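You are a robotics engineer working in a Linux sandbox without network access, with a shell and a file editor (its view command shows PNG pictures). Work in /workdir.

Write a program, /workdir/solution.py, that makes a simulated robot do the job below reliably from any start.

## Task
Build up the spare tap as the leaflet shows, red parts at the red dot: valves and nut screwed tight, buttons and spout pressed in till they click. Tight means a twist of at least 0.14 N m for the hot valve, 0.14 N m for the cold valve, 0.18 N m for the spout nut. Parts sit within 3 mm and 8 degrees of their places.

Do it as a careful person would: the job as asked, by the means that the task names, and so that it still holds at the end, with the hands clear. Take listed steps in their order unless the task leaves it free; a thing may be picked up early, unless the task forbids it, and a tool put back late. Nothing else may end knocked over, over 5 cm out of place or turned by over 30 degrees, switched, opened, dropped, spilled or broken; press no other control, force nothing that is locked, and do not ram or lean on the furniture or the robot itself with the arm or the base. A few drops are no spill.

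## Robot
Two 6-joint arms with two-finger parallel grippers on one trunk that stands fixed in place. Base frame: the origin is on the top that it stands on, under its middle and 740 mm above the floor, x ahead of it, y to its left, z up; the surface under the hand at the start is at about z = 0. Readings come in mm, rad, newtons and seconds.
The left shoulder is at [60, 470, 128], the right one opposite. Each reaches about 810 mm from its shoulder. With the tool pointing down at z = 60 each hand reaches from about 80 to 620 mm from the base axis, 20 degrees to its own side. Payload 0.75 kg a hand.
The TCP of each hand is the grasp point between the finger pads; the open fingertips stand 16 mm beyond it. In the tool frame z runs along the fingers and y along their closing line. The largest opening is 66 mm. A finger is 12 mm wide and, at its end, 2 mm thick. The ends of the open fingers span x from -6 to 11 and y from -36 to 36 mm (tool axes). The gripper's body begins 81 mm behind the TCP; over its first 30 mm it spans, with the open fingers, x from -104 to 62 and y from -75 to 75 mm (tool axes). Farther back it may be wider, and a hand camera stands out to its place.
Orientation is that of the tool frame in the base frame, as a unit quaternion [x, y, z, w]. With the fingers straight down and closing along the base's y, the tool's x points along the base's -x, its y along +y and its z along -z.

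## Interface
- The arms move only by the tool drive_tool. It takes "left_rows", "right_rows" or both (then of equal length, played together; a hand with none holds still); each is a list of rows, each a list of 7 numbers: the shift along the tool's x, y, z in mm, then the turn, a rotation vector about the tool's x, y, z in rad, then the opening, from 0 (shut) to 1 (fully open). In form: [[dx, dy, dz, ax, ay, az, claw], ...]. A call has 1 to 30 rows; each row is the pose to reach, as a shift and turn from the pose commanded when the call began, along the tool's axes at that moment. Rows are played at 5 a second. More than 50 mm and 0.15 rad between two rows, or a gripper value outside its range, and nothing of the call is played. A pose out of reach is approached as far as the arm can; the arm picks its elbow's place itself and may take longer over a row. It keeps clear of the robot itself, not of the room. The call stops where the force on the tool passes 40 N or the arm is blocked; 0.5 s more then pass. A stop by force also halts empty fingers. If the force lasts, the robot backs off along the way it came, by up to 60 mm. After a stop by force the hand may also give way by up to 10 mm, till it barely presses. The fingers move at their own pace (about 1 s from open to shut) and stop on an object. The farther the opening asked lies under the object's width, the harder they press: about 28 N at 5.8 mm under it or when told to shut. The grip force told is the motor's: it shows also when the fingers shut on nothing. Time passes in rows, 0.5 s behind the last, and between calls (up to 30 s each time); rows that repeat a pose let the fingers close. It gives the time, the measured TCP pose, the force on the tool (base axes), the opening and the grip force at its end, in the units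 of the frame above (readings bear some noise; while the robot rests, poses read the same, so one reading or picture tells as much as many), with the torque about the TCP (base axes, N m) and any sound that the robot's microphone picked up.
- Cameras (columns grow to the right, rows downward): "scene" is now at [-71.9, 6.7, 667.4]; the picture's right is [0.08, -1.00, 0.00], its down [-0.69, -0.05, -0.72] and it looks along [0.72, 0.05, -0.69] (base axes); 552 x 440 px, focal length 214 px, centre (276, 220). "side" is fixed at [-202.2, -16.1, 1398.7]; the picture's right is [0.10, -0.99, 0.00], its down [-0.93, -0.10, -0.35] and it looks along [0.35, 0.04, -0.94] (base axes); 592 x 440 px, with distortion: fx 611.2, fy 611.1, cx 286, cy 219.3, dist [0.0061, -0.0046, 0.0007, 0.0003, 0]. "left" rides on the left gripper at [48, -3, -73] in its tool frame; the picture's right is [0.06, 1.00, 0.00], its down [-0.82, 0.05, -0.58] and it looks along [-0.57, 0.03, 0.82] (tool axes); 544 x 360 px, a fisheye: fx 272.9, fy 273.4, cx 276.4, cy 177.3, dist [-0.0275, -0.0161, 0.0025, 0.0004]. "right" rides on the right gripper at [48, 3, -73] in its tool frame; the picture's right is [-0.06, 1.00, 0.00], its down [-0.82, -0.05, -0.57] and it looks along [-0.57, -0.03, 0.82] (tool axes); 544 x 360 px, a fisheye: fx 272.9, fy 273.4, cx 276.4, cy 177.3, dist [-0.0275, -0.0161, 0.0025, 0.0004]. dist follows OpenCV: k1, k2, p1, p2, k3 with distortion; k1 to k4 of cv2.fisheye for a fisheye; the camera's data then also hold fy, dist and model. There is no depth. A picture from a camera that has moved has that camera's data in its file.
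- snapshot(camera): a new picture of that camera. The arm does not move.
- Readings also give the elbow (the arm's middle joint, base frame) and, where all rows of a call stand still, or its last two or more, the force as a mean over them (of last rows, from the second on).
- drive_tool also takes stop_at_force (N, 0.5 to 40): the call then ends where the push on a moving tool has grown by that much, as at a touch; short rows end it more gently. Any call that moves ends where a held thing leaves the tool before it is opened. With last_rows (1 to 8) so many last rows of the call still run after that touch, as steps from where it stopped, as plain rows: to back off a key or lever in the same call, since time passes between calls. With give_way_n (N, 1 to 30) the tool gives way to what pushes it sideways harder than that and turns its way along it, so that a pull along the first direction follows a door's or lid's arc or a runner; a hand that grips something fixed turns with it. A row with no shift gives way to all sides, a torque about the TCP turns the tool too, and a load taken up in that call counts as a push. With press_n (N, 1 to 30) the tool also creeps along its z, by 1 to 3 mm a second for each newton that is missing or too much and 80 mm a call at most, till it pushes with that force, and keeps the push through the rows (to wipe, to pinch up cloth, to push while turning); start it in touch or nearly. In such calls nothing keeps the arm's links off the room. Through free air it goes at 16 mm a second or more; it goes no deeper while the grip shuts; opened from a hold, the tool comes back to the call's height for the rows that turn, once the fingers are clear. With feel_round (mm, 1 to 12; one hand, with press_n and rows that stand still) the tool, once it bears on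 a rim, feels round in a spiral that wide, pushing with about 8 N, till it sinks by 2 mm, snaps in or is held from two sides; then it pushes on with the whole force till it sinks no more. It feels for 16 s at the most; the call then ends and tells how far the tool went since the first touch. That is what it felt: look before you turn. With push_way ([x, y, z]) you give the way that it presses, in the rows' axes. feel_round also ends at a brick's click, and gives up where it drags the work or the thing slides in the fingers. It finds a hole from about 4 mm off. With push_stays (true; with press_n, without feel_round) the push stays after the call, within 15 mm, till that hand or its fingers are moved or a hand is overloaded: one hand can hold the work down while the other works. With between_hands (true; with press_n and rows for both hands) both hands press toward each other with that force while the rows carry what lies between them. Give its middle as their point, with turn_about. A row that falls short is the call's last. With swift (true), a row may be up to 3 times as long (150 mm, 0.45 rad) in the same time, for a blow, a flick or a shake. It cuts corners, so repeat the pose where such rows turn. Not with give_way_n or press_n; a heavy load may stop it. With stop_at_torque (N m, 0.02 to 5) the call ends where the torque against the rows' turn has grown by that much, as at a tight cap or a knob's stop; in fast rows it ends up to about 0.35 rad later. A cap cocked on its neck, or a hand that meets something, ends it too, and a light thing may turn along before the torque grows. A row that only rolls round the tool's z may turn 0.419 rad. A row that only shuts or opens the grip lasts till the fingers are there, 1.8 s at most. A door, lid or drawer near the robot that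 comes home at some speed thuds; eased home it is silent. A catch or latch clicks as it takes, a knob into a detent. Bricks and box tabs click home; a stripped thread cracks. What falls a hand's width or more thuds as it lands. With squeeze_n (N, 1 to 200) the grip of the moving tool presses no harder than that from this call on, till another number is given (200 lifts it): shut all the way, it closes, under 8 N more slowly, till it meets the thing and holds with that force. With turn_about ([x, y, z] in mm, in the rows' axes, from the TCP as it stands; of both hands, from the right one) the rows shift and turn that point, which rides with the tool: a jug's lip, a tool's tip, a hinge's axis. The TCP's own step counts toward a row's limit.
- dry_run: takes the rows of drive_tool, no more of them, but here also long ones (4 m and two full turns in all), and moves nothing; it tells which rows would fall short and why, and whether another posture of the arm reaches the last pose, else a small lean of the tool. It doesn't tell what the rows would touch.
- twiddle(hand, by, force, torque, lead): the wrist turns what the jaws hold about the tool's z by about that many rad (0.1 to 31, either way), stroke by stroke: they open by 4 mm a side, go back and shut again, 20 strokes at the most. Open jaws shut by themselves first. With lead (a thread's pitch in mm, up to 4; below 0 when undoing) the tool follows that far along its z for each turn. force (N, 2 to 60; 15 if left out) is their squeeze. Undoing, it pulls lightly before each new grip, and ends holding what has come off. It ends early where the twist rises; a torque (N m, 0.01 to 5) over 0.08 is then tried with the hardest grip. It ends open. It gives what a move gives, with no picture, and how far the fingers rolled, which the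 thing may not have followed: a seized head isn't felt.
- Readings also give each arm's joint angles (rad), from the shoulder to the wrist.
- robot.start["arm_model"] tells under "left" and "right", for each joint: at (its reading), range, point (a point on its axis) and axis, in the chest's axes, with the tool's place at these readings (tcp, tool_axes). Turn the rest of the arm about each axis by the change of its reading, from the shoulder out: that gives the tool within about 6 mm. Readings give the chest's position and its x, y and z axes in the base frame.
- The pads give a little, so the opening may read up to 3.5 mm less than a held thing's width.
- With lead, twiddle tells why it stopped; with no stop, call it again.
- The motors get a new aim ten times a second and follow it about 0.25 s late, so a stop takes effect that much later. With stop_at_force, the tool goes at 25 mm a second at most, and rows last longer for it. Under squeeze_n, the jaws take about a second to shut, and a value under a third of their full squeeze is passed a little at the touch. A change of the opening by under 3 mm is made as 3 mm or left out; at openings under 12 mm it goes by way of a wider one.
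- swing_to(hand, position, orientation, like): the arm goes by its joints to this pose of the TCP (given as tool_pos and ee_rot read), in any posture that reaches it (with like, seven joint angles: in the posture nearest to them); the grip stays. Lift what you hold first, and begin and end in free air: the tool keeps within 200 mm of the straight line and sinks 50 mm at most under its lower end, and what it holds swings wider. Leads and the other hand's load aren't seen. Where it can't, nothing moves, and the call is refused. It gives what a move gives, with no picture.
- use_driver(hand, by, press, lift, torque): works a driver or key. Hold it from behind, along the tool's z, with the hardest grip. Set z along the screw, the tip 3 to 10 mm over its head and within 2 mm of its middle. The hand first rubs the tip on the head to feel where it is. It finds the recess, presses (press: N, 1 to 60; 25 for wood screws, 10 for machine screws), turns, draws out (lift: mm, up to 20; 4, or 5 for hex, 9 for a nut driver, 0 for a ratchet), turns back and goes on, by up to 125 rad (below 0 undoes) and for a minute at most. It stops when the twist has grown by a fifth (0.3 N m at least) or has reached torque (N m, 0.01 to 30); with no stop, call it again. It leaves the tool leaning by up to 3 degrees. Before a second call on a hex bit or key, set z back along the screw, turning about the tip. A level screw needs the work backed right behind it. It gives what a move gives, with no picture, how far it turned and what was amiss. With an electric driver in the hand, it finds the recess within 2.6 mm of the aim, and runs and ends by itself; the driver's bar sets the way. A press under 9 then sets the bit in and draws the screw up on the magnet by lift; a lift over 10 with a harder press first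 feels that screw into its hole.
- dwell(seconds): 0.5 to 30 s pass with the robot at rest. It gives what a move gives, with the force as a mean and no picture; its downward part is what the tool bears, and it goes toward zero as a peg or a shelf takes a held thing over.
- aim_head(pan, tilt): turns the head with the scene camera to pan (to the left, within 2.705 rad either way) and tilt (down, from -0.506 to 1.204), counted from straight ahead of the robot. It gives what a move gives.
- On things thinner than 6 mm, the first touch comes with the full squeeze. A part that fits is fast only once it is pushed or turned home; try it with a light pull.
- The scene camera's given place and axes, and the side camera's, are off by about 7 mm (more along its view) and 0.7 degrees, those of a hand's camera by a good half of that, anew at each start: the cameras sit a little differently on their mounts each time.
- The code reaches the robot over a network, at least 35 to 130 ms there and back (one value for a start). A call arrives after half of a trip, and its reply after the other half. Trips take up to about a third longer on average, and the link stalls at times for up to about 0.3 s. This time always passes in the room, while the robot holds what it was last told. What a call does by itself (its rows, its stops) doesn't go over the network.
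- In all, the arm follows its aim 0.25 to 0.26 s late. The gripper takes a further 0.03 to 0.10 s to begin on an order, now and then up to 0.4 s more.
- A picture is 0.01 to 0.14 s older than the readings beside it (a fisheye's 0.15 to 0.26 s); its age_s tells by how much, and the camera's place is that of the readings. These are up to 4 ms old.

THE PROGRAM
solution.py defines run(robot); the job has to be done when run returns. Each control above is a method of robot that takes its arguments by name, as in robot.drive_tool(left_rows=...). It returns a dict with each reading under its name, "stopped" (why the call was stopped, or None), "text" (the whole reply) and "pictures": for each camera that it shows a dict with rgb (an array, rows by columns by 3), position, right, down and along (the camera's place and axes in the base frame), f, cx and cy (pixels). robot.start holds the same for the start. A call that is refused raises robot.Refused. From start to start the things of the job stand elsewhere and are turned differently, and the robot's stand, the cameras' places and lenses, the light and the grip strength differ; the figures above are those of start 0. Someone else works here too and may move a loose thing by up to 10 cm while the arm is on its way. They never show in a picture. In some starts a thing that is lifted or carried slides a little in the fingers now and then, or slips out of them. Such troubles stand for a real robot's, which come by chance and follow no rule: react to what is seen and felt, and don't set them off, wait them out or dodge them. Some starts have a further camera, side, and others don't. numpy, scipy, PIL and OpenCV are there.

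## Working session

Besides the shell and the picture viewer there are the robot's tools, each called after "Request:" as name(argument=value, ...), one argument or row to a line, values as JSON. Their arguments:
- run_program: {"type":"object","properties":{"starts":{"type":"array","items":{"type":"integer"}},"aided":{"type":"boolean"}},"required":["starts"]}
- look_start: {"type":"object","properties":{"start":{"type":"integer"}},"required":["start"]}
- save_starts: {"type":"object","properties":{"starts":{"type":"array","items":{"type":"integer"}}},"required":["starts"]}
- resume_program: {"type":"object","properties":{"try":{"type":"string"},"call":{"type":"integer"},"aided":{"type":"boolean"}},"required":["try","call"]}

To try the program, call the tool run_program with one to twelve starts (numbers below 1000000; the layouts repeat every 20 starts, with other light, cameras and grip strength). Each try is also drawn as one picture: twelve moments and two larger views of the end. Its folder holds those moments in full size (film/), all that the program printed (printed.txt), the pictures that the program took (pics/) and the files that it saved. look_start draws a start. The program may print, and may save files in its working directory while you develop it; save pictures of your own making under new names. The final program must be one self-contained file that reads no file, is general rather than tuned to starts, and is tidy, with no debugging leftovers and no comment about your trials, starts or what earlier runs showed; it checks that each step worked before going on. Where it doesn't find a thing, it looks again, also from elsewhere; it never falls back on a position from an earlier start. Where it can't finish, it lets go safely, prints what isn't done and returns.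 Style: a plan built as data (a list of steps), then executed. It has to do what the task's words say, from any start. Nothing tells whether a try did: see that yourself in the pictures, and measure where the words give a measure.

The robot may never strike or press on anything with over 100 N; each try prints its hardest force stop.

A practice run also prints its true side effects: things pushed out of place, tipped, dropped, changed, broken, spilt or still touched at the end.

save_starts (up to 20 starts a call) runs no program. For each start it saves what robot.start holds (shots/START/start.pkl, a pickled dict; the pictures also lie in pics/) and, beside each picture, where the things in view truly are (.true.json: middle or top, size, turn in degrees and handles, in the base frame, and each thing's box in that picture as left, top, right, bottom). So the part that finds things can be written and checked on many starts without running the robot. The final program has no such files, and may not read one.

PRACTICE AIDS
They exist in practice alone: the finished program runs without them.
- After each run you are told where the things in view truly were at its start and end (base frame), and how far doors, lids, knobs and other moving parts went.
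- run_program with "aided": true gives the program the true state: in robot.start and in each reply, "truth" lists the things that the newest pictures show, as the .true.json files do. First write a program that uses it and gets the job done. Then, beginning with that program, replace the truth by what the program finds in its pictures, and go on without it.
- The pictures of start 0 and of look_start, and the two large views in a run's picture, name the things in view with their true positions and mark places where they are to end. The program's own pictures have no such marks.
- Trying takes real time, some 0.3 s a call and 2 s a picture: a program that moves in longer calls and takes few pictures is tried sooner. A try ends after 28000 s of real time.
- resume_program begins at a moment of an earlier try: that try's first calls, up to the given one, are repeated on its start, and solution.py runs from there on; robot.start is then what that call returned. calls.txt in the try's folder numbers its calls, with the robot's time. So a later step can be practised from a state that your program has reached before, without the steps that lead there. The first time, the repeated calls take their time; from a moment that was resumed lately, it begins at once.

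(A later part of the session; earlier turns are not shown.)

Request:
run_program(
  starts=[704,707,709,713,715,716,718,728,731,743,750,774],
)

```text
start 704: the simulator could not run this start; take another

start 707: the simulator could not run this start; take another

start 709: the simulator could not run this start; take another

start 713: the program ran to its end; ended at 1327 s after 502 calls; force stops 0; side effects: none; picture: runs/081_start713/film.png
truly, at the start (base frame, mm): valve jumper middle [223.0, 140.0, 42.0], turned -90.0 degrees; fibre washer middle [223.0, 80.0, 35.0], turned -90.0 degrees; valve shroud middle [368.0, 145.0, 41.0], turned -90.0 degrees; cross head middle [338.0, 240.0, 33.0], turned -110.0 degrees; valve jumper middle [223.0, -180.0, 42.0], turned -90.0 degrees; fibre washer middle [223.0, -120.0, 35.0], turned -90.0 degrees; valve shroud middle [368.0, -185.0, 41.0], turned -90.0 degrees; cross head middle [338.0, -280.0, 33.0], turned -70.0 degrees; spout seal middle [223.0, 15.0, 36.0], turned -90.0 degrees; hot valve middle [298.0, 155.0, 60.0], turned -90.0 degrees; index button middle [253.0, 225.0, 30.0], turned -90.0 degrees; cold valve middle [298.0, -195.0, 60.0], turned -90.0 degrees; index button middle [253.0, -265.0, 30.0], turned -90.0 degrees; spout nut middle [223.0, -55.0, 33.0], turned -90.0 degrees; swan neck spout middle [425.0, -205.0, 117.0], turned -180.0 degrees; mixer body middle [350.0, -20.0, 56.0], turned -90.0 degrees
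truly, at the end (base frame, mm): valve jumper middle [324.0, 54.0, 78.0], turned -91.0 degrees; fibre washer middle [323.0, 55.0, 81.0], turned -76.0 degrees; valve shroud middle [368.0, 145.0, 41.0], turned -90.0 degrees; cross head middle [338.0, 240.0, 33.0], turned -110.0 degrees; valve jumper middle [323.0, -96.0, 78.0], turned -105.0 degrees; fibre washer middle [322.0, -96.0, 81.0], turned -106.0 degrees; valve shroud middle [421.0, -203.0, 41.0], turned -90.0 degrees; cross head middle [338.0, -280.0, 33.0], turned -70.0 degrees; spout seal middle [324.0, -20.0, 88.0], turned -106.0 degrees; hot valve middle [323.0, 55.0, 106.0], turned -76.0 degrees; index button middle [253.0, 225.0, 30.0], turned -90.0 degrees; cold valve middle [322.0, -95.0, 106.0], turned -76.0 degrees; index button middle [253.0, -265.0, 30.0], turned -90.0 degrees; spout nut middle [323.0, -20.0, 84.0], turned -132.0 degrees; swan neck spout middle [424.0, -205.0, 117.0], turned -179.0 degrees; mixer body middle [349.0, -21.0, 56.0], turned -90.0 degrees
shroud over the cold valve: the shroud isn't where it was
shroud over the cold valve: no hand gets at the shroud
shroud over the cold valve: no hand gets at the shroud
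shroud over the cold valve: no hand gets at the shroud
shroud over the cold valve: no hand gets at the shroud
shroud over the cold valve: no hand gets at the shroud
shroud over the cold valve: no hand gets at the shroud
Giving up: no hand gets at the shroud
Not done: shroud over the cold valve; shroud over the hot valve; cross head onto the hot valve; cross head onto the cold valve; blue button pressed in; red button pressed in; spout pressed in

start 715: the simulator could not run this start; take another

start 716: the simulator could not run this start; take another

start 718: the simulator could not run this start; take another

start 728: the program ran to its end; ended at 1491 s after 733 calls; force stops 0; side effects: none; picture: runs/081_start728/film.png
truly, at the start (base frame, mm): valve jumper middle [223.0, 90.0, 42.0], turned -90.0 degrees; fibre washer middle [223.0, 30.0, 35.0], turned -90.0 degrees; valve shroud middle [368.0, 95.0, 41.0], turned -90.0 degrees; cross head middle [338.0, 190.0, 33.0], turned -110.0 degrees; valve jumper middle [223.0, -230.0, 42.0], turned -90.0 degrees; fibre washer middle [223.0, -170.0, 35.0], turned -90.0 degrees; valve shroud middle [368.0, -235.0, 41.0], turned -90.0 degrees; cross head middle [338.0, -330.0, 33.0], turned -70.0 degrees; spout seal middle [223.0, -35.0, 36.0], turned -90.0 degrees; hot valve middle [298.0, 105.0, 60.0], turned -90.0 degrees; index button middle [253.0, 175.0, 30.0], turned -90.0 degrees; cold valve middle [298.0, -245.0, 60.0], turned -90.0 degrees; index button middle [253.0, -315.0, 30.0], turned -90.0 degrees; spout nut middle [223.0, -105.0, 33.0], turned -90.0 degrees; swan neck spout middle [425.0, -255.0, 117.0], turned 180.0 degrees; mixer body middle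 [350.0, -70.0, 56.0], turned -90.0 degrees
truly, at the end (base frame, mm): valve jumper middle [323.0, 4.0, 78.0], turned -75.0 degrees; fibre washer middle [323.0, 5.0, 81.0], turned -96.0 degrees; valve shroud middle [323.0, 5.0, 99.0], turned -60.0 degrees; cross head middle [324.0, 5.0, 125.0], turned -89.0 degrees; valve jumper middle [323.0, -145.0, 78.0], turned -105.0 degrees; fibre washer middle [322.0, -145.0, 81.0], turned -106.0 degrees; valve shroud middle [323.0, -144.0, 99.0], turned 123.0 degrees; cross head middle [323.0, -146.0, 125.0], turned 178.0 degrees; spout seal middle [323.0, -70.0, 88.0], turned -106.0 degrees; hot valve middle [323.0, 5.0, 106.0], turned -100.0 degrees; index button middle [323.0, 5.0, 141.0], turned -77.0 degrees; cold valve middle [322.0, -145.0, 106.0], turned -75.0 degrees; index button middle [322.0, -145.0, 141.0], turned -47.0 degrees; spout nut middle [323.0, -70.0, 84.0], turned -167.0 degrees; swan neck spout middle [267.0, -70.0, 153.0], turned -90.0 degrees; mixer body middle [349.0, -70.0, 56.0], turned -90.0 degrees
cross head onto the cold valve: the right arm stopped: stopped in row 8 (right hand): the held thing left the tool; the commanded pose is now the measured one
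cross head onto the cold valve: the right arm stopped: stopped in row 9 (right hand): the held thing left the tool; the commanded pose is now the measured one
The tap is built.

start 731: the simulator could not run this start; take another

start 743: the simulator could not run this start; take another

start 750: the simulator could not run this start; take another

start 774: the simulator could not run this start; take another
```

```bash
cd /workdir; df -h /workdir /tmp | cat; free -m; du -sh runs; ls -d runs/081*; ls runs/081_start704 2>/dev/null | head; ps aux --sort=-rss | head -4 | cut -c1-150; ls runs/081_start713/pics | grep png | tail -5 | tr '\n' ' '
```

```text
Filesystem      Size  Used Avail Use% Mounted on
/dev/vda        252G   15G   67G  19% /
/dev/vda        252G   15G   67G  19% /
               total        used        free      shared  buff/cache   available
Mem:            3984         370        3603          13         265        3614
Swap:              0           0           0
14G	runs
runs/081_start704
runs/081_start707
runs/081_start709
runs/081_start713
runs/081_start715
runs/081_start716
runs/081_start718
runs/081_start728
runs/081_start731
runs/081_start743
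runs/081_start750
runs/081_start774
pics
printed.txt
solution.py
USER       PID %CPU %MEM    VSZ   RSS TTY      STAT START   TIME COMMAND
root         1  0.5  0.3  67112 14476 ?        S<Ll Jan03   7:55 /process_api --firecracker-init --addr 0.0.0.0:2024 --max-ws-buffer-size 32768 --bloc
agent     7414  0.0  0.1   7112  4236 ?        R    06:44   0:00 ps aux --sort=-rss
544_left.png 547_left.png 549_left.png 551_left.png 554_right.png 
```

View /workdir/runs/081_start713/film.png

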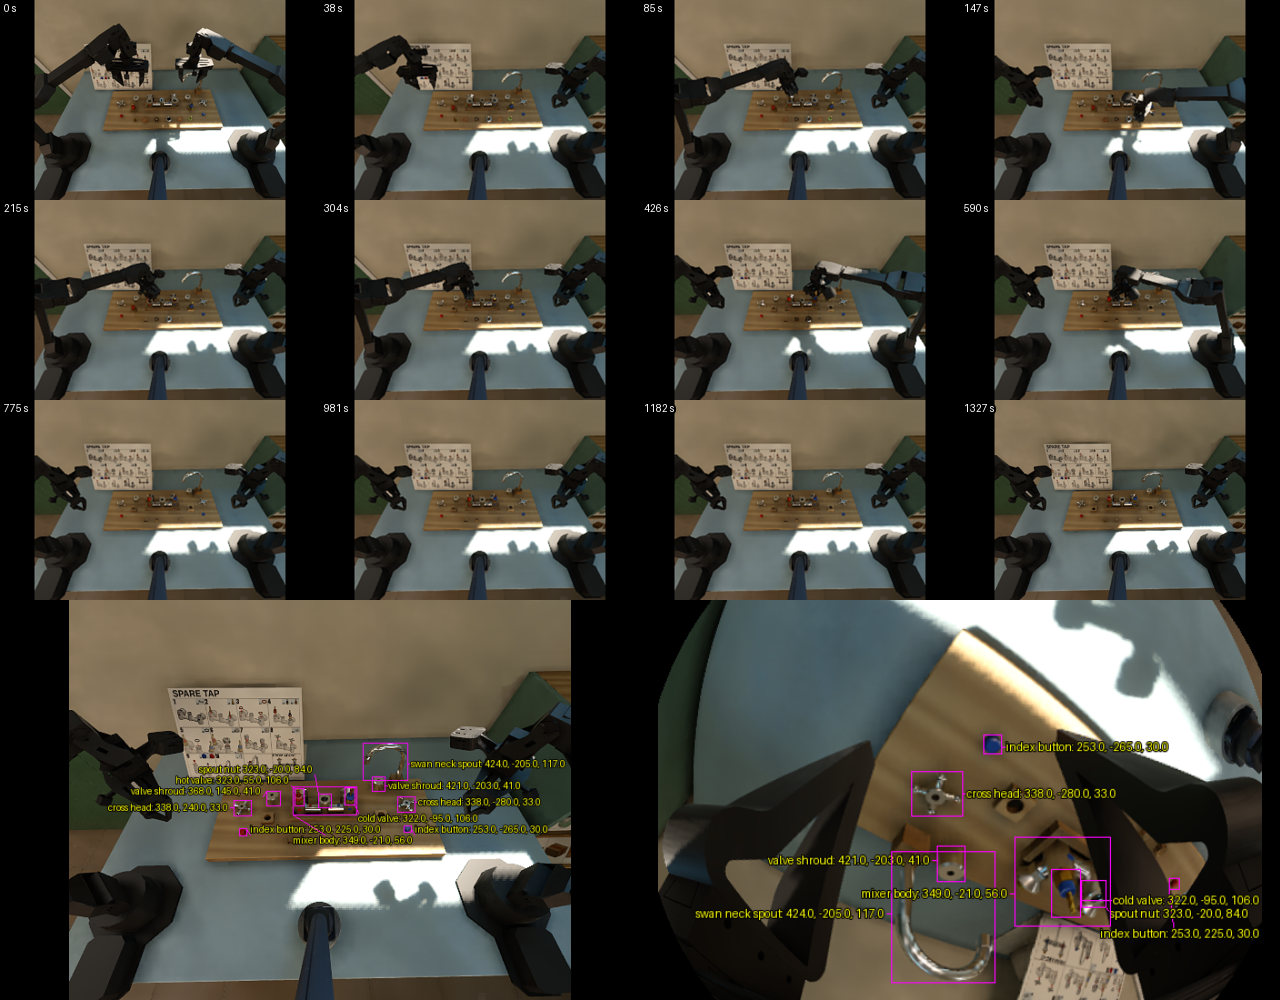

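```bash
cd /workdir; ls; ls runs | tail -15; wc -l src/*.py; cmp solution.py dev/final_v3.py && echo same
```

```text
__pycache__
dev
pics
runs
shots
solution.py
src
start0
tl.py
v
079_start248
079_start517
080_start228
081_start704
081_start707
081_start709
081_start713
081_start715
081_start716
081_start718
081_start728
081_start731
081_start743
081_start750
081_start774
   290 src/a_geometry.py
   206 src/b_picture.py
   114 src/c_kit.py
   331 src/d_arm.py
   167 src/e_bench.py
    86 src/f_room.py
   212 src/g_finding.py
   813 src/h_skills.py
    63 src/y_plan.py
  2282 total
same
```

```bash
cd /workdir; cat src/h_skills.py
```

```text
# ---------------------------------------------------------------------------
# Handling the parts
# ---------------------------------------------------------------------------

# How a part is held: the fingertips' height over its foot, the width that the jaws read, their
# squeeze, and the place of its axis along the tool's x and y.
Hold = namedtuple("Hold", "tip width squeeze offset aside", defaults=(200, 2.4, 0))
HOLDS = {
    "jumper": Hold(26, 6.5), "washer": Hold(-3, 28), "valve": Hold(29, 19.5, offset=1.2), "seal": Hold(-3, 24.5, 5),
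    "nut": Hold(5, 35, 14, 1.2), "shroud": Hold(18, 37), "head": Hold(4, 23.3, offset=3.2), "button": Hold(2.5, 16.6),
    "spout": Hold(100, 15.5)}

# How a part goes in, as heights of its foot over the body's: what it has to clear, the stages
# on its way down, and where it ends.
Fit = namedtuple("Fit", "top stages seat")
FITS = {
    "jumper": Fit(58, (51.5, 43, 36), 36), "washer": Fit(71, (58.1,), 56), "valve": Fit(71, (66.5, 55), 48.3),
    "seal": Fit(64, (64,), 62.3), "nut": Fit(66, (58.5,), 53), "shroud": Fit(117.5, (79, 72, 58), 58),
    "head": Fit(117.5, (113, 106.5, 92), 92), "button": Fit(117.5, (112.5,), 111),
    "spout": Fit(71.5, (66.5, 57, 47, 39.5), 34.8)}
RINGS = {"washer": 1.3, "seal": 0.7}  # mm that a seated ring may be off its port's middle

# A thread's pitch, the hold for the last twist, that twist in N m, and the most that it grows by in a rad.
Thread = namedtuple("Thread", "pitch hold twist stiffness")
THREADS = {"valve": Thread(1.75, Hold(15.5, 24, offset=1.2), 0.23, 2),
           "nut": Thread(1.5, Hold(5, 35, offset=1.2), 0.3, 7)}

# A grip: the tool's pose in the part's frame, from where in that frame the hand comes, how much
# wider than the part it opens, and how much worse than the usual one the grip is.
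Grip = namedtuple("Grip", "tool approach hold spare cost", defaults=(20, 0))
Choice = namedtuple("Choice", "cost arm grip")
LEANS = np.radians(np.arange(-180, 180, 10))
HEAD_BY_ITS_ENDS, SEAL_BY_ITS_WALL = Hold(7, 56.5), Hold(-3, 3.8, 6, 3.2, 9)
CRAMPED = 300  # the cost of a grip from which on the part is better moved first
SNAGGED = 2000  # the least cost of a grip in which the fingers meet something else
SPOTS = np.array([(x, y, 0) for x in (-90, -55, 0, 45, 90) for y in np.linspace(-275, 275, 13)])  # to put parts down
OFFSETS = np.array([(x, y, 0) for x in np.linspace(-3, 3, 25) for y in np.linspace(-3, 3, 25)])  # where to try a port


def nearness(spot, reach):
    return np.exp(-0.5 * ((OFFSETS[:, :2] - spot) ** 2).sum(1) / reach ** 2)


def grip_from_above(kind, yaw, hold=None, lean=0.0):
    hold = hold or HOLDS[kind]
    tool = pose((hold.tip + 6) * Z, rot(yaw * Z) @ rot(lean * Y) @ DOWN) @ pose([-hold.offset, -hold.aside, 6 - TIP])
    return Grip(tool, Z * max(SKINS[kind][:, 2].max() - hold.tip + 14, 30), hold, 11 if hold.aside else 20)


def on_stand(part):
    return part.stand and np.linalg.norm((part.place - part.stand.place)[:2, 3]) < 4


def hold_for(part):
    """Off its stand, the seal would squash between the fingers."""
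    return SEAL_BY_ITS_WALL if part.kind == "seal" and not on_stand(part) else HOLDS[part.kind]


def grounded(part, grips):
    """The grips that can come straight down on the part as it lies, raised till the fingertips clear the ground."""
    heights, up = apply(part.place, part.skin)[:, 2], part.place[2, :3]
    for grip in grips:
        for spare in {grip.spare, 9}:
            tips = apply(part.place @ grip.tool, fingertips(grip.hold.width + spare))[:, 2].min()
            rise = max(heights.min() - (4 if on_stand(part) else 0.5) - tips, 0)
            if rise < 5 and up @ grip.tool[:3, 2] < -0.6:
                yield Grip(pose(rise * up) @ grip.tool, up * max(heights.max() - tips + 14, 30), grip.hold, spare,
                           grip.cost + 6 * rise ** 2 + 4 * (20 - spare))


def on_bend(angle):
    """A frame in the spout's tube, this far round its bend, with z along the tube."""
    return pose([-SPOUT_BEND, 0, SPOUT_STEM], rot(-angle * Y)) @ pose(SPOUT_BEND * X)


def across_tube(frame, yaw, lean):
    return frame @ pose(axes=rot(yaw * Z) @ rot(lean * Y) @ DOWN) @ pose([-2, 0, -5])


def clear_of_spout(tool):
    points = apply(inverse(tool), SKINS["spout"])
    return (hand_gaps(points[points[:, 2] < -25], HOLDS["spout"].width) > -2).all()


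def stem_grips():
    """Grips on the spout's stem, best from behind it."""
    grips = []
    for yaw, (rank, lean) in product(YAWS, enumerate(np.radians([-20, -30, 35, 50, 65, 80]))):
        tool = across_tube(pose(HOLDS["spout"].tip * Z), yaw, lean)
        if clear_of_spout(tool):
            approach = -45 * unit(tool[:3, 2] * [1, 1, 0])
            grips.append(Grip(tool, approach, HOLDS["spout"], cost=60 * rank + 40 * angle_between(approach, X)))
    return grips


def swivel_grips():
    """Grips from above across the spout's bend, best where it slopes down to the outlet."""
    ways = [*product([2.5], [0, np.pi], [2.5, 2.1, 1.7]), *product([1.4], YAWS[[0, 2, 10, 12, 14, 22]], [1.4, 1.8])]
    hold = HOLDS["spout"]._replace(squeeze=12)
    return [Grip(across_tube(on_bend(angle), yaw, np.sign(np.cos(yaw)) * lean), 45 * Z, hold, 50, 150 * (2.5 - angle))
            for angle, yaw, lean in ways]


def bend_grip(side):
    """A grip on the spout's bend from one side, with the fingers closing in its plane and the camera over them."""
    return Grip(across_tube(on_bend(0.7), side * np.pi / 2, 1.3), 45 * side * Y, HOLDS["spout"])


def carrying_grips(part):
    kind = part.kind
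    if kind == "spout":
        grips = stem_grips()
        return grips if tilt_of(part.place) < 0.3 else list(grounded(part, grips))
    leans, yaws = (0, 0.3) if kind in ("jumper", "shroud", "button") else (0,), YAWS[3::6] if kind == "head" else YAWS
    return list(grounded(part, [grip_from_above(kind, yaw, hold_for(part), lean) for lean in leans for yaw in yaws]))


def turning_grips(part):
    """Grips from all sides. The nearer they come to the usual ones, the more upright the part can be set down."""
    if part.kind == "spout":
        frames, leans = [pose(HOLDS["spout"].tip * Z), *map(on_bend, (0.2, 0.8, 1.4))], (-2, -1.6, -1.2, 1.2, 1.6, 2)
        tools = filter(clear_of_spout, (across_tube(*way) for way in product(frames, YAWS, leans)))
        return list(grounded(part, [Grip(tool, Z, HOLDS["spout"], cost=600) for tool in tools]))
    ways = [(yaw, hold_for(part), lean) for yaw in heading(part.place[2]) + YAWS for lean in LEANS]
    if part.kind == "head":
        ways = [(yaw, HEAD_BY_ITS_ENDS, lean) for yaw in YAWS[::6] for lean in LEANS]
        ways += [(yaw, None, lean) for yaw in YAWS[3::6] for lean in (-0.35, 0, 0.35)]
    return list(grounded(part, [grip_from_above(part.kind, *way)._replace(cost=300 * abs(way[2])) for way in ways]))


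def opening_for(grip):
    return min(grip.hold.width + grip.spare, FULL_OPENING)


def freeing_shifts(part, room, grip):
    """The shifts over the ground that give a grip on the part more room, each with a cost."""
    def gap(shift):
        return min(room.closing_gap(pose(shift) @ part.place @ grip.tool, grip.hold.width, opening_for(grip)), 5)

    def bumping(shift):
        return np.mean(plan.query(apply(pose(shift) @ part.place, part.skin)[:, :2])[0] < 3)

    plan, least = cKDTree(room.points[room.points[:, 2] < 30, :2]), gap(0 * Z) + 1
    shifts = [distance * rot(yaw * Z) @ X for distance in (6, 11, 17) for yaw in YAWS]
    return [(shift, 60 * (5 - gap(shift)) + 2000 * bumping(shift)) for shift in shifts if gap(shift) > least]


def drawing_grips(part, shifts):
    """Grips with one finger just behind the part, which draws it by one of the shifts as it closes."""
    skin, middle, back = apply(part.place, part.skin), apply(part.place, part.middle), inverse(part.place)
    heights = np.arange(skin[:, 2].min(), skin[:, 2].max() - 2, 4)
    for (shift, cost), lean, height, aside in product(shifts, (0, -0.3, 0.3), heights, (0, -8, 8, -18, 18)):
        tool = pose(middle, rot((heading(shift) - np.pi / 2) * Z) @ rot(lean * Y) @ DOWN) @ pose(aside * X - PADS)
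        tool = raised(tool, height - apply(tool, fingertips(0))[:, 2].min())
        x, y, z = apply(inverse(tool), skin).T
        met, passed = (y[(abs(x - 3.2) < 5 + margin) & (z < TIP - 2 + margin)] for margin in (0, 3))
        spare = 2 * np.linalg.norm(shift) + 5
        if len(met) > 2 and np.ptp(passed) + spare < FULL_OPENING:
            tool = back @ pose(shift) @ tool @ pose(Y * (passed.min() + passed.max()) / 2)
            yield Grip(tool, 45 * back[:3, 2], Hold(0, np.ptp(passed)), spare, cost + 6 * abs(aside) + 600 / len(met))


class Fitter:
    """Does the steps with one arm at a time. A port is given by its y in the body's frame."""

    def __init__(self, robot):
        self.bench = Bench(robot)
        self.arm = self.grip = None
        self.first_round = []
        self.chance = np.random.default_rng(1)

    # -- getting about

    def room(self, arm=None, but=None):
        return Room(self.bench.things, arm or self.arm, but)

    def rest(self):
        side = self.arm.leftward
        return self.bench.calibration.stand() @ pose([200, 340 * side, 240], rot(-0.7 * side * Z) @ DOWN)

    def travel(self, goal):
        """Goes to a pose; by way of the arm's rest if there is no free way otherwise."""
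        room, opening, pace = self.room(), *((self.arm.width, 18) if self.load() else (self.arm.opening, 30))
        path = room.route(goal, opening, pace)
        detour = None if path else room.route(self.rest(), opening, pace)
        if detour:
            self.arm.follow(detour)
            path = room.route(goal, opening, pace)
        if not path:
            raise Setback(f"the {self.arm.side} hand finds no free way")
        self.arm.follow(path)

    def use(self, arm):
        if self.arm not in (None, arm):
            self.travel(self.rest())
        self.arm = arm

    def watch(self, part, least=FAIR_MATCH):
        """Looks, and makes sure that the part is where it is thought to be."""
        self.bench.look(self.arm)
        if part.match < least and not part.placed:
            raise Lost(f"the {part.kind} isn't where it was")

    def sees_load(self, part, margin=0.1):
        """Looks at the held part. If it matches by the margin better elsewhere, it has slid or swung in the fingers."""
        sighting = self.bench.look(self.arm)
        if self.grip.hold == SEAL_BY_ITS_WALL:  # it is pinched out of shape
            return self.arm.width > 1
        frame, axis = sighting.frame(part), np.r_[part.place[:3, 2], 0, 0, 0]
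        swing = spread([0.5, 0.1, 0.5], [8 if part.kind in RINGS else 1, 8, 2])
        doubt = part.loosened(swing + 9 * np.outer(axis, axis))
        find = locate([sighting.picture], part.solids, frame @ part.place,
                      turning(frame) @ doubt @ turning(frame).T, sighting.scenery(part))
        if find.match > part.match + margin:
            part.place, part.doubt, part.match = inverse(frame) @ find.place, part.doubt + doubt / 25, find.match
        return part.match >= FAINT_MATCH

    def watch_load(self, part):
        if not self.sees_load(part):
            raise Lost(f"the {part.kind} doesn't show in the fingers")

    def spot(self, port, height=0.0, yaw=0.0):
        return self.bench.body.place @ pose([0, port, height], rot(yaw * Z))

    # -- finding

    def hover(self, spot, view, yaws):
        """Brings the handier hand to a view of a spot, turned by one of the yaws. Tells whether it got there."""
        choices = [(np.inf, None, None)]
        for arm in self.bench.arms.values():
            room = self.room(arm)
            for rank, (rise, yaw) in enumerate(product((0, 30, 60), yaws)):
                tool = spot @ pose(rise * Z, rot(yaw * arm.leftward * Z)) @ view
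                if room.gaps(tool, FULL_OPENING).min() > 8:
                    cost = 12 * rank - arm.leftward * spot[1, 3] / 2 + 20 * (arm is not self.arm)
                    choices.append((cost + room.awkwardness([tool], FULL_OPENING), arm, tool))
        cost, arm, tool = min(choices, key=lambda choice: choice[0])
        if cost < np.inf:
            self.use(arm)
            arm.opening = FULL_OPENING
            self.travel(tool)
        return cost < np.inf

    def approach(self, part, yaws, turn=0.0):
        """Brings a hand to where it sees the part well: from above or, if it is tall, from the side."""
        top = np.r_[apply(part.place, part.middle)[:2], apply(part.place, part.skin)[:, 2].max()]
        return self.hover(pose(top, rot(turn * Z)), SIDE_VIEW if top[2] > 150 else CLOSE_UP, yaws)

    def look_round(self):
        spots = ROUND * [1, self.arm.leftward if self.arm else -1, 1]
        sightings = [self.bench.look(self.arm) for spot in spots if self.hover(pose(spot), OVERVIEW, (0, -0.4))]
        pictures = [sighting.picture for sighting in sightings if sighting.match > FAIR_MATCH]
        if not pictures:
            raise Setback("the hands' pictures don't show the board")
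        return pictures

    def inspect(self, part, places, port=None):
        """Looks closely, from several sides, whether a part is near one of these places; if so, it joins the things."""
        things, pictures = self.bench.things, []
        part.place = places[0]
        for yaws in ((0.7, 0.3), (-0.3, 0), (-1.3, -0.9)):
            things.append(part)
            try:
                there = self.approach(part, yaws)
            finally:
                things.remove(part)
            pictures += [self.bench.look(self.arm).picture] if there else []
        find = fits_near(pictures, part, places, scenery_of(things))[0]
        part.place = flipped(part, find.place) if part.kind in RINGS and find.place[2, 2] < 0 else find.place
        part.doubt = 4 * find.doubt
        least = FAINT_MATCH if port is not None and self.sits(part, port) else FAIR_MATCH
        if find.match > least + 0.06 * (len(pictures) < 2):
            things.append(part)
        return part in things

    def pick_out(self, pictures, parts):
        """Looks for standing parts of one kind, closely where the pictures leave a doubt. Tells which it found."""
        things, kind = self.bench.things, parts[0].kind
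        finds = candidates(pictures, parts[0], things)[:len(parts) + 3]
        for find in finds:
            colour = colour_at(pictures, kind, find.place, things)
            part = next((part for part in parts if part not in things and part.colour == colour), None)
            if part and evidence(find) > max([SURE] + [1.8 * evidence(rival) for rival in finds[len(parts):]]):
                part.place, part.doubt = weigh(pictures, part, find.place, things).place, find.doubt
                things.append(part)
            elif part and not taken(find.place, things):
                self.inspect(part, [step @ find.place for step in AROUND])
        return [part for part in parts if part in things]

    def survey(self, parts):
< truncated lines 293-513 >
...SSING, room.lowest(arm.tool()) + 25)), pace=12)

    def recover(self, part, port, lost):
        """Makes ready for a new try. A part that was placed is first looked for in its port. One that is still held
        is looked at away from the work, where nothing behind it misleads, and laid down if it hangs badly."""
        if not part.holder and (lost or not part.placed):
            part.lost, part.placed = not part.placed, False
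        self.back_off()
        if part.holder:
            self.travel(self.rest())
            if not self.sees_load(part, margin=0.02) or self.best_spot(self.arm, part, port, part.place)[1] == np.inf:
                self.put_down(part, self.free_spot(part, port))
                part.lost = True
        if part.lost:
            self.find_again(part, port)

    def withdraw(self, after_setback):
        """Puts back what is still held, and takes the hand away from the work."""
        if self.arm:
            if after_setback:
                self.back_off()
            if self.load():
                self.put_down(self.load(), self.load().home)
            self.travel(self.rest())

    # -- putting in

    def misfit(self, part, port, height=0.0):
        """How many mm the part's foot is beside and above a height in a port, and how many degrees it is askew."""
        place = inverse(self.spot(port, height)) @ part.where()
        turn = abs(wrap(heading(place[:3, 0]), np.pi / 2)) * (part.kind == "head")
        return np.hypot(*place[:2, 3]), place[2, 3], np.degrees(max(tilt_of(place), turn))

    def sits(self, part, port, height=None, within=3.0):
        """Whether the part is in its port by itself, as deep as it goes unpressed or down to the given height."""
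        beside, above, askew = self.misfit(part, port, height or FITS[part.kind].stages[-1])
        return not part.holder and max(beside, above, askew / 2.3) < within and above > -15

    def bring(self, part, port):
        """Fetches the part and holds it over its port. Tells the yaw that it is to go in with."""
        if not part.holder:
            self.fetch(part, port)
        fit = FITS[part.kind]
        yaw, _ = self.best_spot(self.arm, part, port, part.place)
        self.travel(self.spot(port, fit.top + 14, yaw) @ inverse(part.place))
        self.watch_load(part)
        over = min(fit.stages[0] + 11, fit.top + 7)
        self.arm.move(*[self.spot(port, height, yaw) @ inverse(part.place) for height in (fit.top + 7, over)], pace=10)
        self.watch_load(part)
        return yaw

    def put_in(self, part, port):
        """Brings the part down into its port, stage by stage; it is still held at the end. Where it catches,
        it is lifted and set down where the way in is then most likely to be."""
        yaw, stages = self.bring(part, port), FITS[part.kind].stages
        arm, chances, offset = self.arm, nearness(0, 0.8), np.zeros(3)
        for height in stages:
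            for attempt in range(14):
                foot, before, offset = part.place[:3, 3], offset, OFFSETS[chances.argmax()]
                step = arm.miss(self.spot(port, height - 1) @ pose(before, rot(yaw * Z)) @ inverse(part.place), foot)
                step[3:] *= height == stages[0]
                if attempt:
                    step *= [0.6, 0.6, 0, 0.3, 0.3, 0.3]
                    step[2] = np.clip(arm.force[2] / 4 - 1.5, -1.5, 1.5)
                rise = 14 if height == stages[0] else 11 if attempt else -step[2]
                arm.peck(step + np.r_[offset - before, 0, 0, 0], foot, rise)
                if attempt % 3 == 1 or height == stages[-1]:
                    self.watch_load(part)
                reached = (inverse(self.spot(port, height)) @ part.where())[:3, 3]
                if reached[2] < 1.8:
                    chances = chances * nearness(reached[:2], 1.0)
                    break
                chances = chances * (1 - 0.6 * nearness(reached[:2], 0.6))
            else:
                raise Setback(f"the {part.kind} doesn't go in")
        part.placed = True

    def check(self, part, port, height):
        """Looks whether the part sits in its port."""
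        part.place = self.spot(port, height, self.yaw_of(part))
        part.doubt = spread([1, 1, 1.5], [1.5, 1.5, 12])
        self.watch(part, FAINT_MATCH)
        if not self.sits(part, port, height, within=2.2):
            raise Setback("the {} sits {:.1f} mm beside and {:.1f} mm above its place, {:.0f} degrees askew".format(
                part.kind, *self.misfit(part, port, height)))

    def lay_in(self, part, port):
        if not self.sits(part, port, within=2.2):
            self.put_in(part, port)
            self.let_go(part, grip_from_above(part.kind, 0).approach)
            self.check(part, port, FITS[part.kind].stages[-1])

    # -- rings

    def drop_ring(self, part, port):
        """Lets the ring go with the fingertips just over the port's rim."""
        yaw, rim = self.bring(part, port), FITS[part.kind].stages[0]
        for within in (1.5, 0.4):
            goal = self.spot(port, 0, yaw) @ inverse(part.place)
            goal = raised(goal, rim + 1.7 - self.room().lowest(goal))
            self.arm.trim(goal, part.place[:3, 3], within, leeway=within + 0.4)
            self.watch_load(part)
        self.let_go(part, 30 * Z)

    def ring_grip(self, part, yaws):
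        grips = [grip_from_above(part.kind, yaw) for yaw in yaws]
        return self.best_grip(self.arm, part, grips)[0] or grips[0]

    def view_ring(self, part, port):
        """Looks from two sides at a ring that lies on its port."""
        part.place = self.spot(port, FITS[part.kind].seat)
        part.doubt = spread([2, 2, 0.5], [2, 2, 1])
        self.bench.look(self.arm)
        seen, yaw = part.match > FAINT_MATCH, heading((inverse(part.place) @ self.arm.tool())[:3, 0])
        grip = self.ring_grip(part, yaw + np.array([-1.7, -1.3, 1.3, 1.7]))
        self.travel(part.place @ pose(grip.approach) @ grip.tool)
        self.watch(part, 0 if seen else FAINT_MATCH)

    def centre_ring(self, part, port):
        """Pushes a ring that lies on the rim to the port's middle, with fingers that close on that middle."""
        arm, hold, middle = self.arm, HOLDS[part.kind], self.spot(port, FITS[part.kind].stages[0] + 1)
        aside = (inverse(middle) @ part.place)[:2, 3]
        yaw, part.place = heading(aside) + np.pi / 2, middle
        grip = self.ring_grip(part, (yaw, yaw + np.pi))
        arm.opening = hold.width + 10 + 2 * np.linalg.norm(aside)
        self.travel(middle @ pose(8 * Z) @ grip.tool)
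        self.bench.look(arm)
        arm.trim(middle @ grip.tool, np.array([hold.offset, 0, TIP]), 0.5, leeway=0.6)
        arm.jaws(2 * part.skin[:, 0].max())
        self.let_go(part, 30 * Z)

    def lay_ring(self, part, port):
        if part.holder or self.misfit(part, port)[0] > 9:
            self.drop_ring(part, port)
        for slack in (1, 1.1, 1.25, 1.4, 1.6):
            self.view_ring(part, port)
            if self.misfit(part, port)[0] < slack * RINGS[part.kind]:
                return
            self.centre_ring(part, port)
        raise Setback(f"the {part.kind} doesn't sink into its seat")

    # -- screwing

    def free_rolls(self, part, opening):
        """How far the open hand can roll back and on from where it is, in rad."""
        room, tool, reach = self.room(but=part), self.arm.tool(), []
        least = min(room.gaps(tool, opening).min(), 6) - 3
        for way in (-1, 1):
            angles = np.arange(0, 2.85 - way * self.arm.rolled(), 0.1)
            tight = [room.gaps(tool @ pose(axes=rot(way * angle * Z)), opening).min() < least for angle in angles]
            reach.append(way * 0.1 * max(np.argmax(tight + [True]) - 1, 0))
        return reach

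    def regrip(self, part, port, hold, most):
        """Lets go of a screwed part, rolls back and takes it again. Tells the twist that the wrist's friction shows."""
        arm = self.arm
        arm.release(max(hold.width, arm.width) + 12)
        arm.roll(max(self.free_rolls(part, arm.width)[0], -most))
        friction = abs(arm.twist())
        part.place = self.spot(port, (inverse(self.spot(port)) @ part.place)[2, 3], heading(part.place[:3, 0]))
        part.doubt = spread([0.3, 0.3, 1.0], [0.3, 0.3, 20])
        self.watch(part, FAINT_MATCH)
        yaw = heading((inverse(part.place) @ arm.tool())[:3, 1]) - np.pi / 2
        self.close_on(part, grip_from_above(part.kind, yaw, hold), 0.8)
        return friction

    def tighten(self, part, port):
        """Twists on in small steps. Tells whether the part withstood the whole twist three times running."""
        thread, arm, withstood = THREADS[part.kind], self.arm, 0
        goal = thread.twist + self.regrip(part, port, thread.hold, most=1.5)
        end = arm.rolled() + min(self.free_rolls(part, arm.width)[1], 1.5)
        for _ in range(60):
            arm.roll(max(goal + 0.08 - max(arm.twist(), 0), 0.01) / thread.stiffness)
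            withstood = withstood + 1 if arm.twist() >= goal else 0
            if withstood == 3 or arm.rolled() > end:
                break
        return withstood == 3

    def screw_in(self, part, port):
        thread, fit = THREADS[part.kind], FITS[part.kind]
        if self.sits(part, port):
            self.take(part, self.choose_hand(part, carrying_grips(part)))
        else:
            self.put_in(part, port)
            part.hand_to(None)
        arm, friction = self.arm, 0.05
        for _ in range(16):
            start, angle = arm.rolled(), self.free_rolls(part, arm.width)[1]
            stopped = arm.roll(angle, angle * thread.pitch / (2 * np.pi), rate=0.25, stop_at_torque=0.12)
            turned = arm.rolled() - start
            part.place = part.place @ pose(-Z * turned * thread.pitch / (2 * np.pi), rot(-turned * Z))
            if (stopped or arm.twist() > friction + 0.11) and self.tighten(part, port):
                break
            friction = self.regrip(part, port, HOLDS[part.kind], most=6)
        else:
            raise Setback(f"the {part.kind} doesn't come tight")
        self.let_go(part, grip_from_above(part.kind, 0, thread.hold).approach)
        self.check(part, port, fit.seat)

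    # -- pressing

    def clicked(self):
        """Whether something has clicked since the last part was picked up."""
        return any(arm.clicked for arm in self.bench.arms.values())

    def press(self, point):
        """Presses down harder and harder with a point of the tool's frame, till something clicks."""
        arm, start = self.arm, self.arm.tool()
        for force in np.arange(4, 36, 1.5):
            arm.bear(force, point, start)
            if self.clicked() or np.linalg.norm(arm.miss(start, point)[:3]) > 9:
                break
        end = arm.tool()
        for share in (0.5, 0.1, 0):
            arm.bear(share * force, point, end)

    def press_button(self, part, port):
        self.lay_in(part, port)
        arm, tips = self.arm, np.array([3.2, 0, TIP])
        top = part.place @ pose(part.skin[:, 2].max() * Z)
        goal = pose(top[:3, 3], rot(Z * heading(-arm.tool()[:3, 0])) @ DOWN) @ pose(-tips)
        arm.jaws(0, squeeze_n=200)
        arm.move(raised(goal, 25), raised(goal, 8), pace=8)
        for height in (6, 3, -2):
            arm.peck(arm.miss(raised(goal, height), tips), tips)
        self.press(tips)
        arm.move(raised(arm.tool(), 25), pace=12)
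        arm.jaws(40)
        if not self.clicked():
            raise Setback("the button doesn't click")

    # -- the spout

    def yaw_of(self, part):
        return heading((inverse(self.bench.body.place) @ part.place)[:3, 0])

    def loose_spout(self, port, yaw):
        """The spout's place in its port before it is pressed: it leans toward its outlet."""
        return self.spot(port, FITS["spout"].seat + 1, yaw) @ nudge(np.r_[0, 0, 0, -0.04 * Y], 20 * Z)

    def view_spout(self, part, port):
        """Looks at the loose spout from a slant, where its shine misleads least."""
        if not self.approach(part, (-0.85, 0.85, -2.3, 2.3), self.yaw_of(part)):
            raise Setback("no hand gets a view of the spout")
        play = part.doubt = spread([0.5, 0.5, 1.5], [1, 1, 8])
        part.place = self.loose_spout(port, self.yaw_of(part))
        sighting = self.bench.look(self.arm)
        if part.match < FAIR_MATCH:
            places, scenery = [self.loose_spout(port, yaw) for yaw in YAWS], sighting.scenery(part)
            finds = [locate([sighting.picture], part.solids, place, play, scenery) for place in places]
            part.place = max(finds, key=evidence).place
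            self.watch(part, FAINT_MATCH + 0.02)

    def leave_spout(self, part):
        self.let_go(part, -45 * unit(self.arm.tool()[:3, 2] * [1, 1, 0]))

    def swivel(self, part, port, aim):
        """Leads the loose spout toward a yaw between the fingers, which then close on it there."""
        yaw = self.yaw_of(part)
        for goal in (aim, 0.5 * yaw, 0.75 * yaw):
            places = [self.loose_spout(port, angle) for angle in np.linspace(yaw, goal, 16)]
            cost, arm, grip = choice = self.choose_hand(part, swivel_grips(), onward=places[3::3])
            if cost < CRAMPED:
                break
        self.take(part, choice)
        arm.jaws(arm.width + 4)
        arm.move(*[place @ grip.tool for place in places[1:]])
        part.place, part.doubt = places[-1], rough_doubt(part.kind)
        self.bench.look(arm)
        part.place = self.loose_spout(port, goal)
        arm.trim(part.place @ grip.tool, PADS, 0.6, leeway=1.5)
        arm.jaws(0)
        arm.jaws(arm.width + 12)
        self.let_go(part, grip.approach)

    def turn_to_front(self, part, port):
        """Turns the spout while it is loose, since the click makes it fast. Where it lags, the hand aims further."""
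        aim = 0
        self.view_spout(part, port)
        for within in np.radians([1.8, 2.1, 2.4, 2.7, 3, 4, 5]):
            self.swivel(part, port, aim)
            self.view_spout(part, port)
            if abs(self.yaw_of(part)) < within:
                return
            aim = np.clip(aim - 0.6 * self.yaw_of(part), -0.05, 0.05)
        raise Setback("the spout doesn't turn to the front")

    def fit_spout(self, part, port):
        if not self.sits(part, port, within=5):
            self.put_in(part, port)
            self.leave_spout(part)
        self.turn_to_front(part, port)
        part.place = self.loose_spout(port, 0)
        self.take(part, self.choose_hand(part, [bend_grip(1), bend_grip(-1)]))
        upright = self.spot(port, (inverse(self.spot(port)) @ part.place)[2, 3], self.yaw_of(part))
        self.arm.move(upright @ inverse(part.place) @ self.arm.tool(), pace=3)
        part.place = upright
        self.press(apply(inverse(self.arm.tool()), [*upright[:2, 3], self.arm.tool()[2, 3]]))
        self.leave_spout(part)
        if not self.clicked():
            raise Setback("the spout doesn't click")
```

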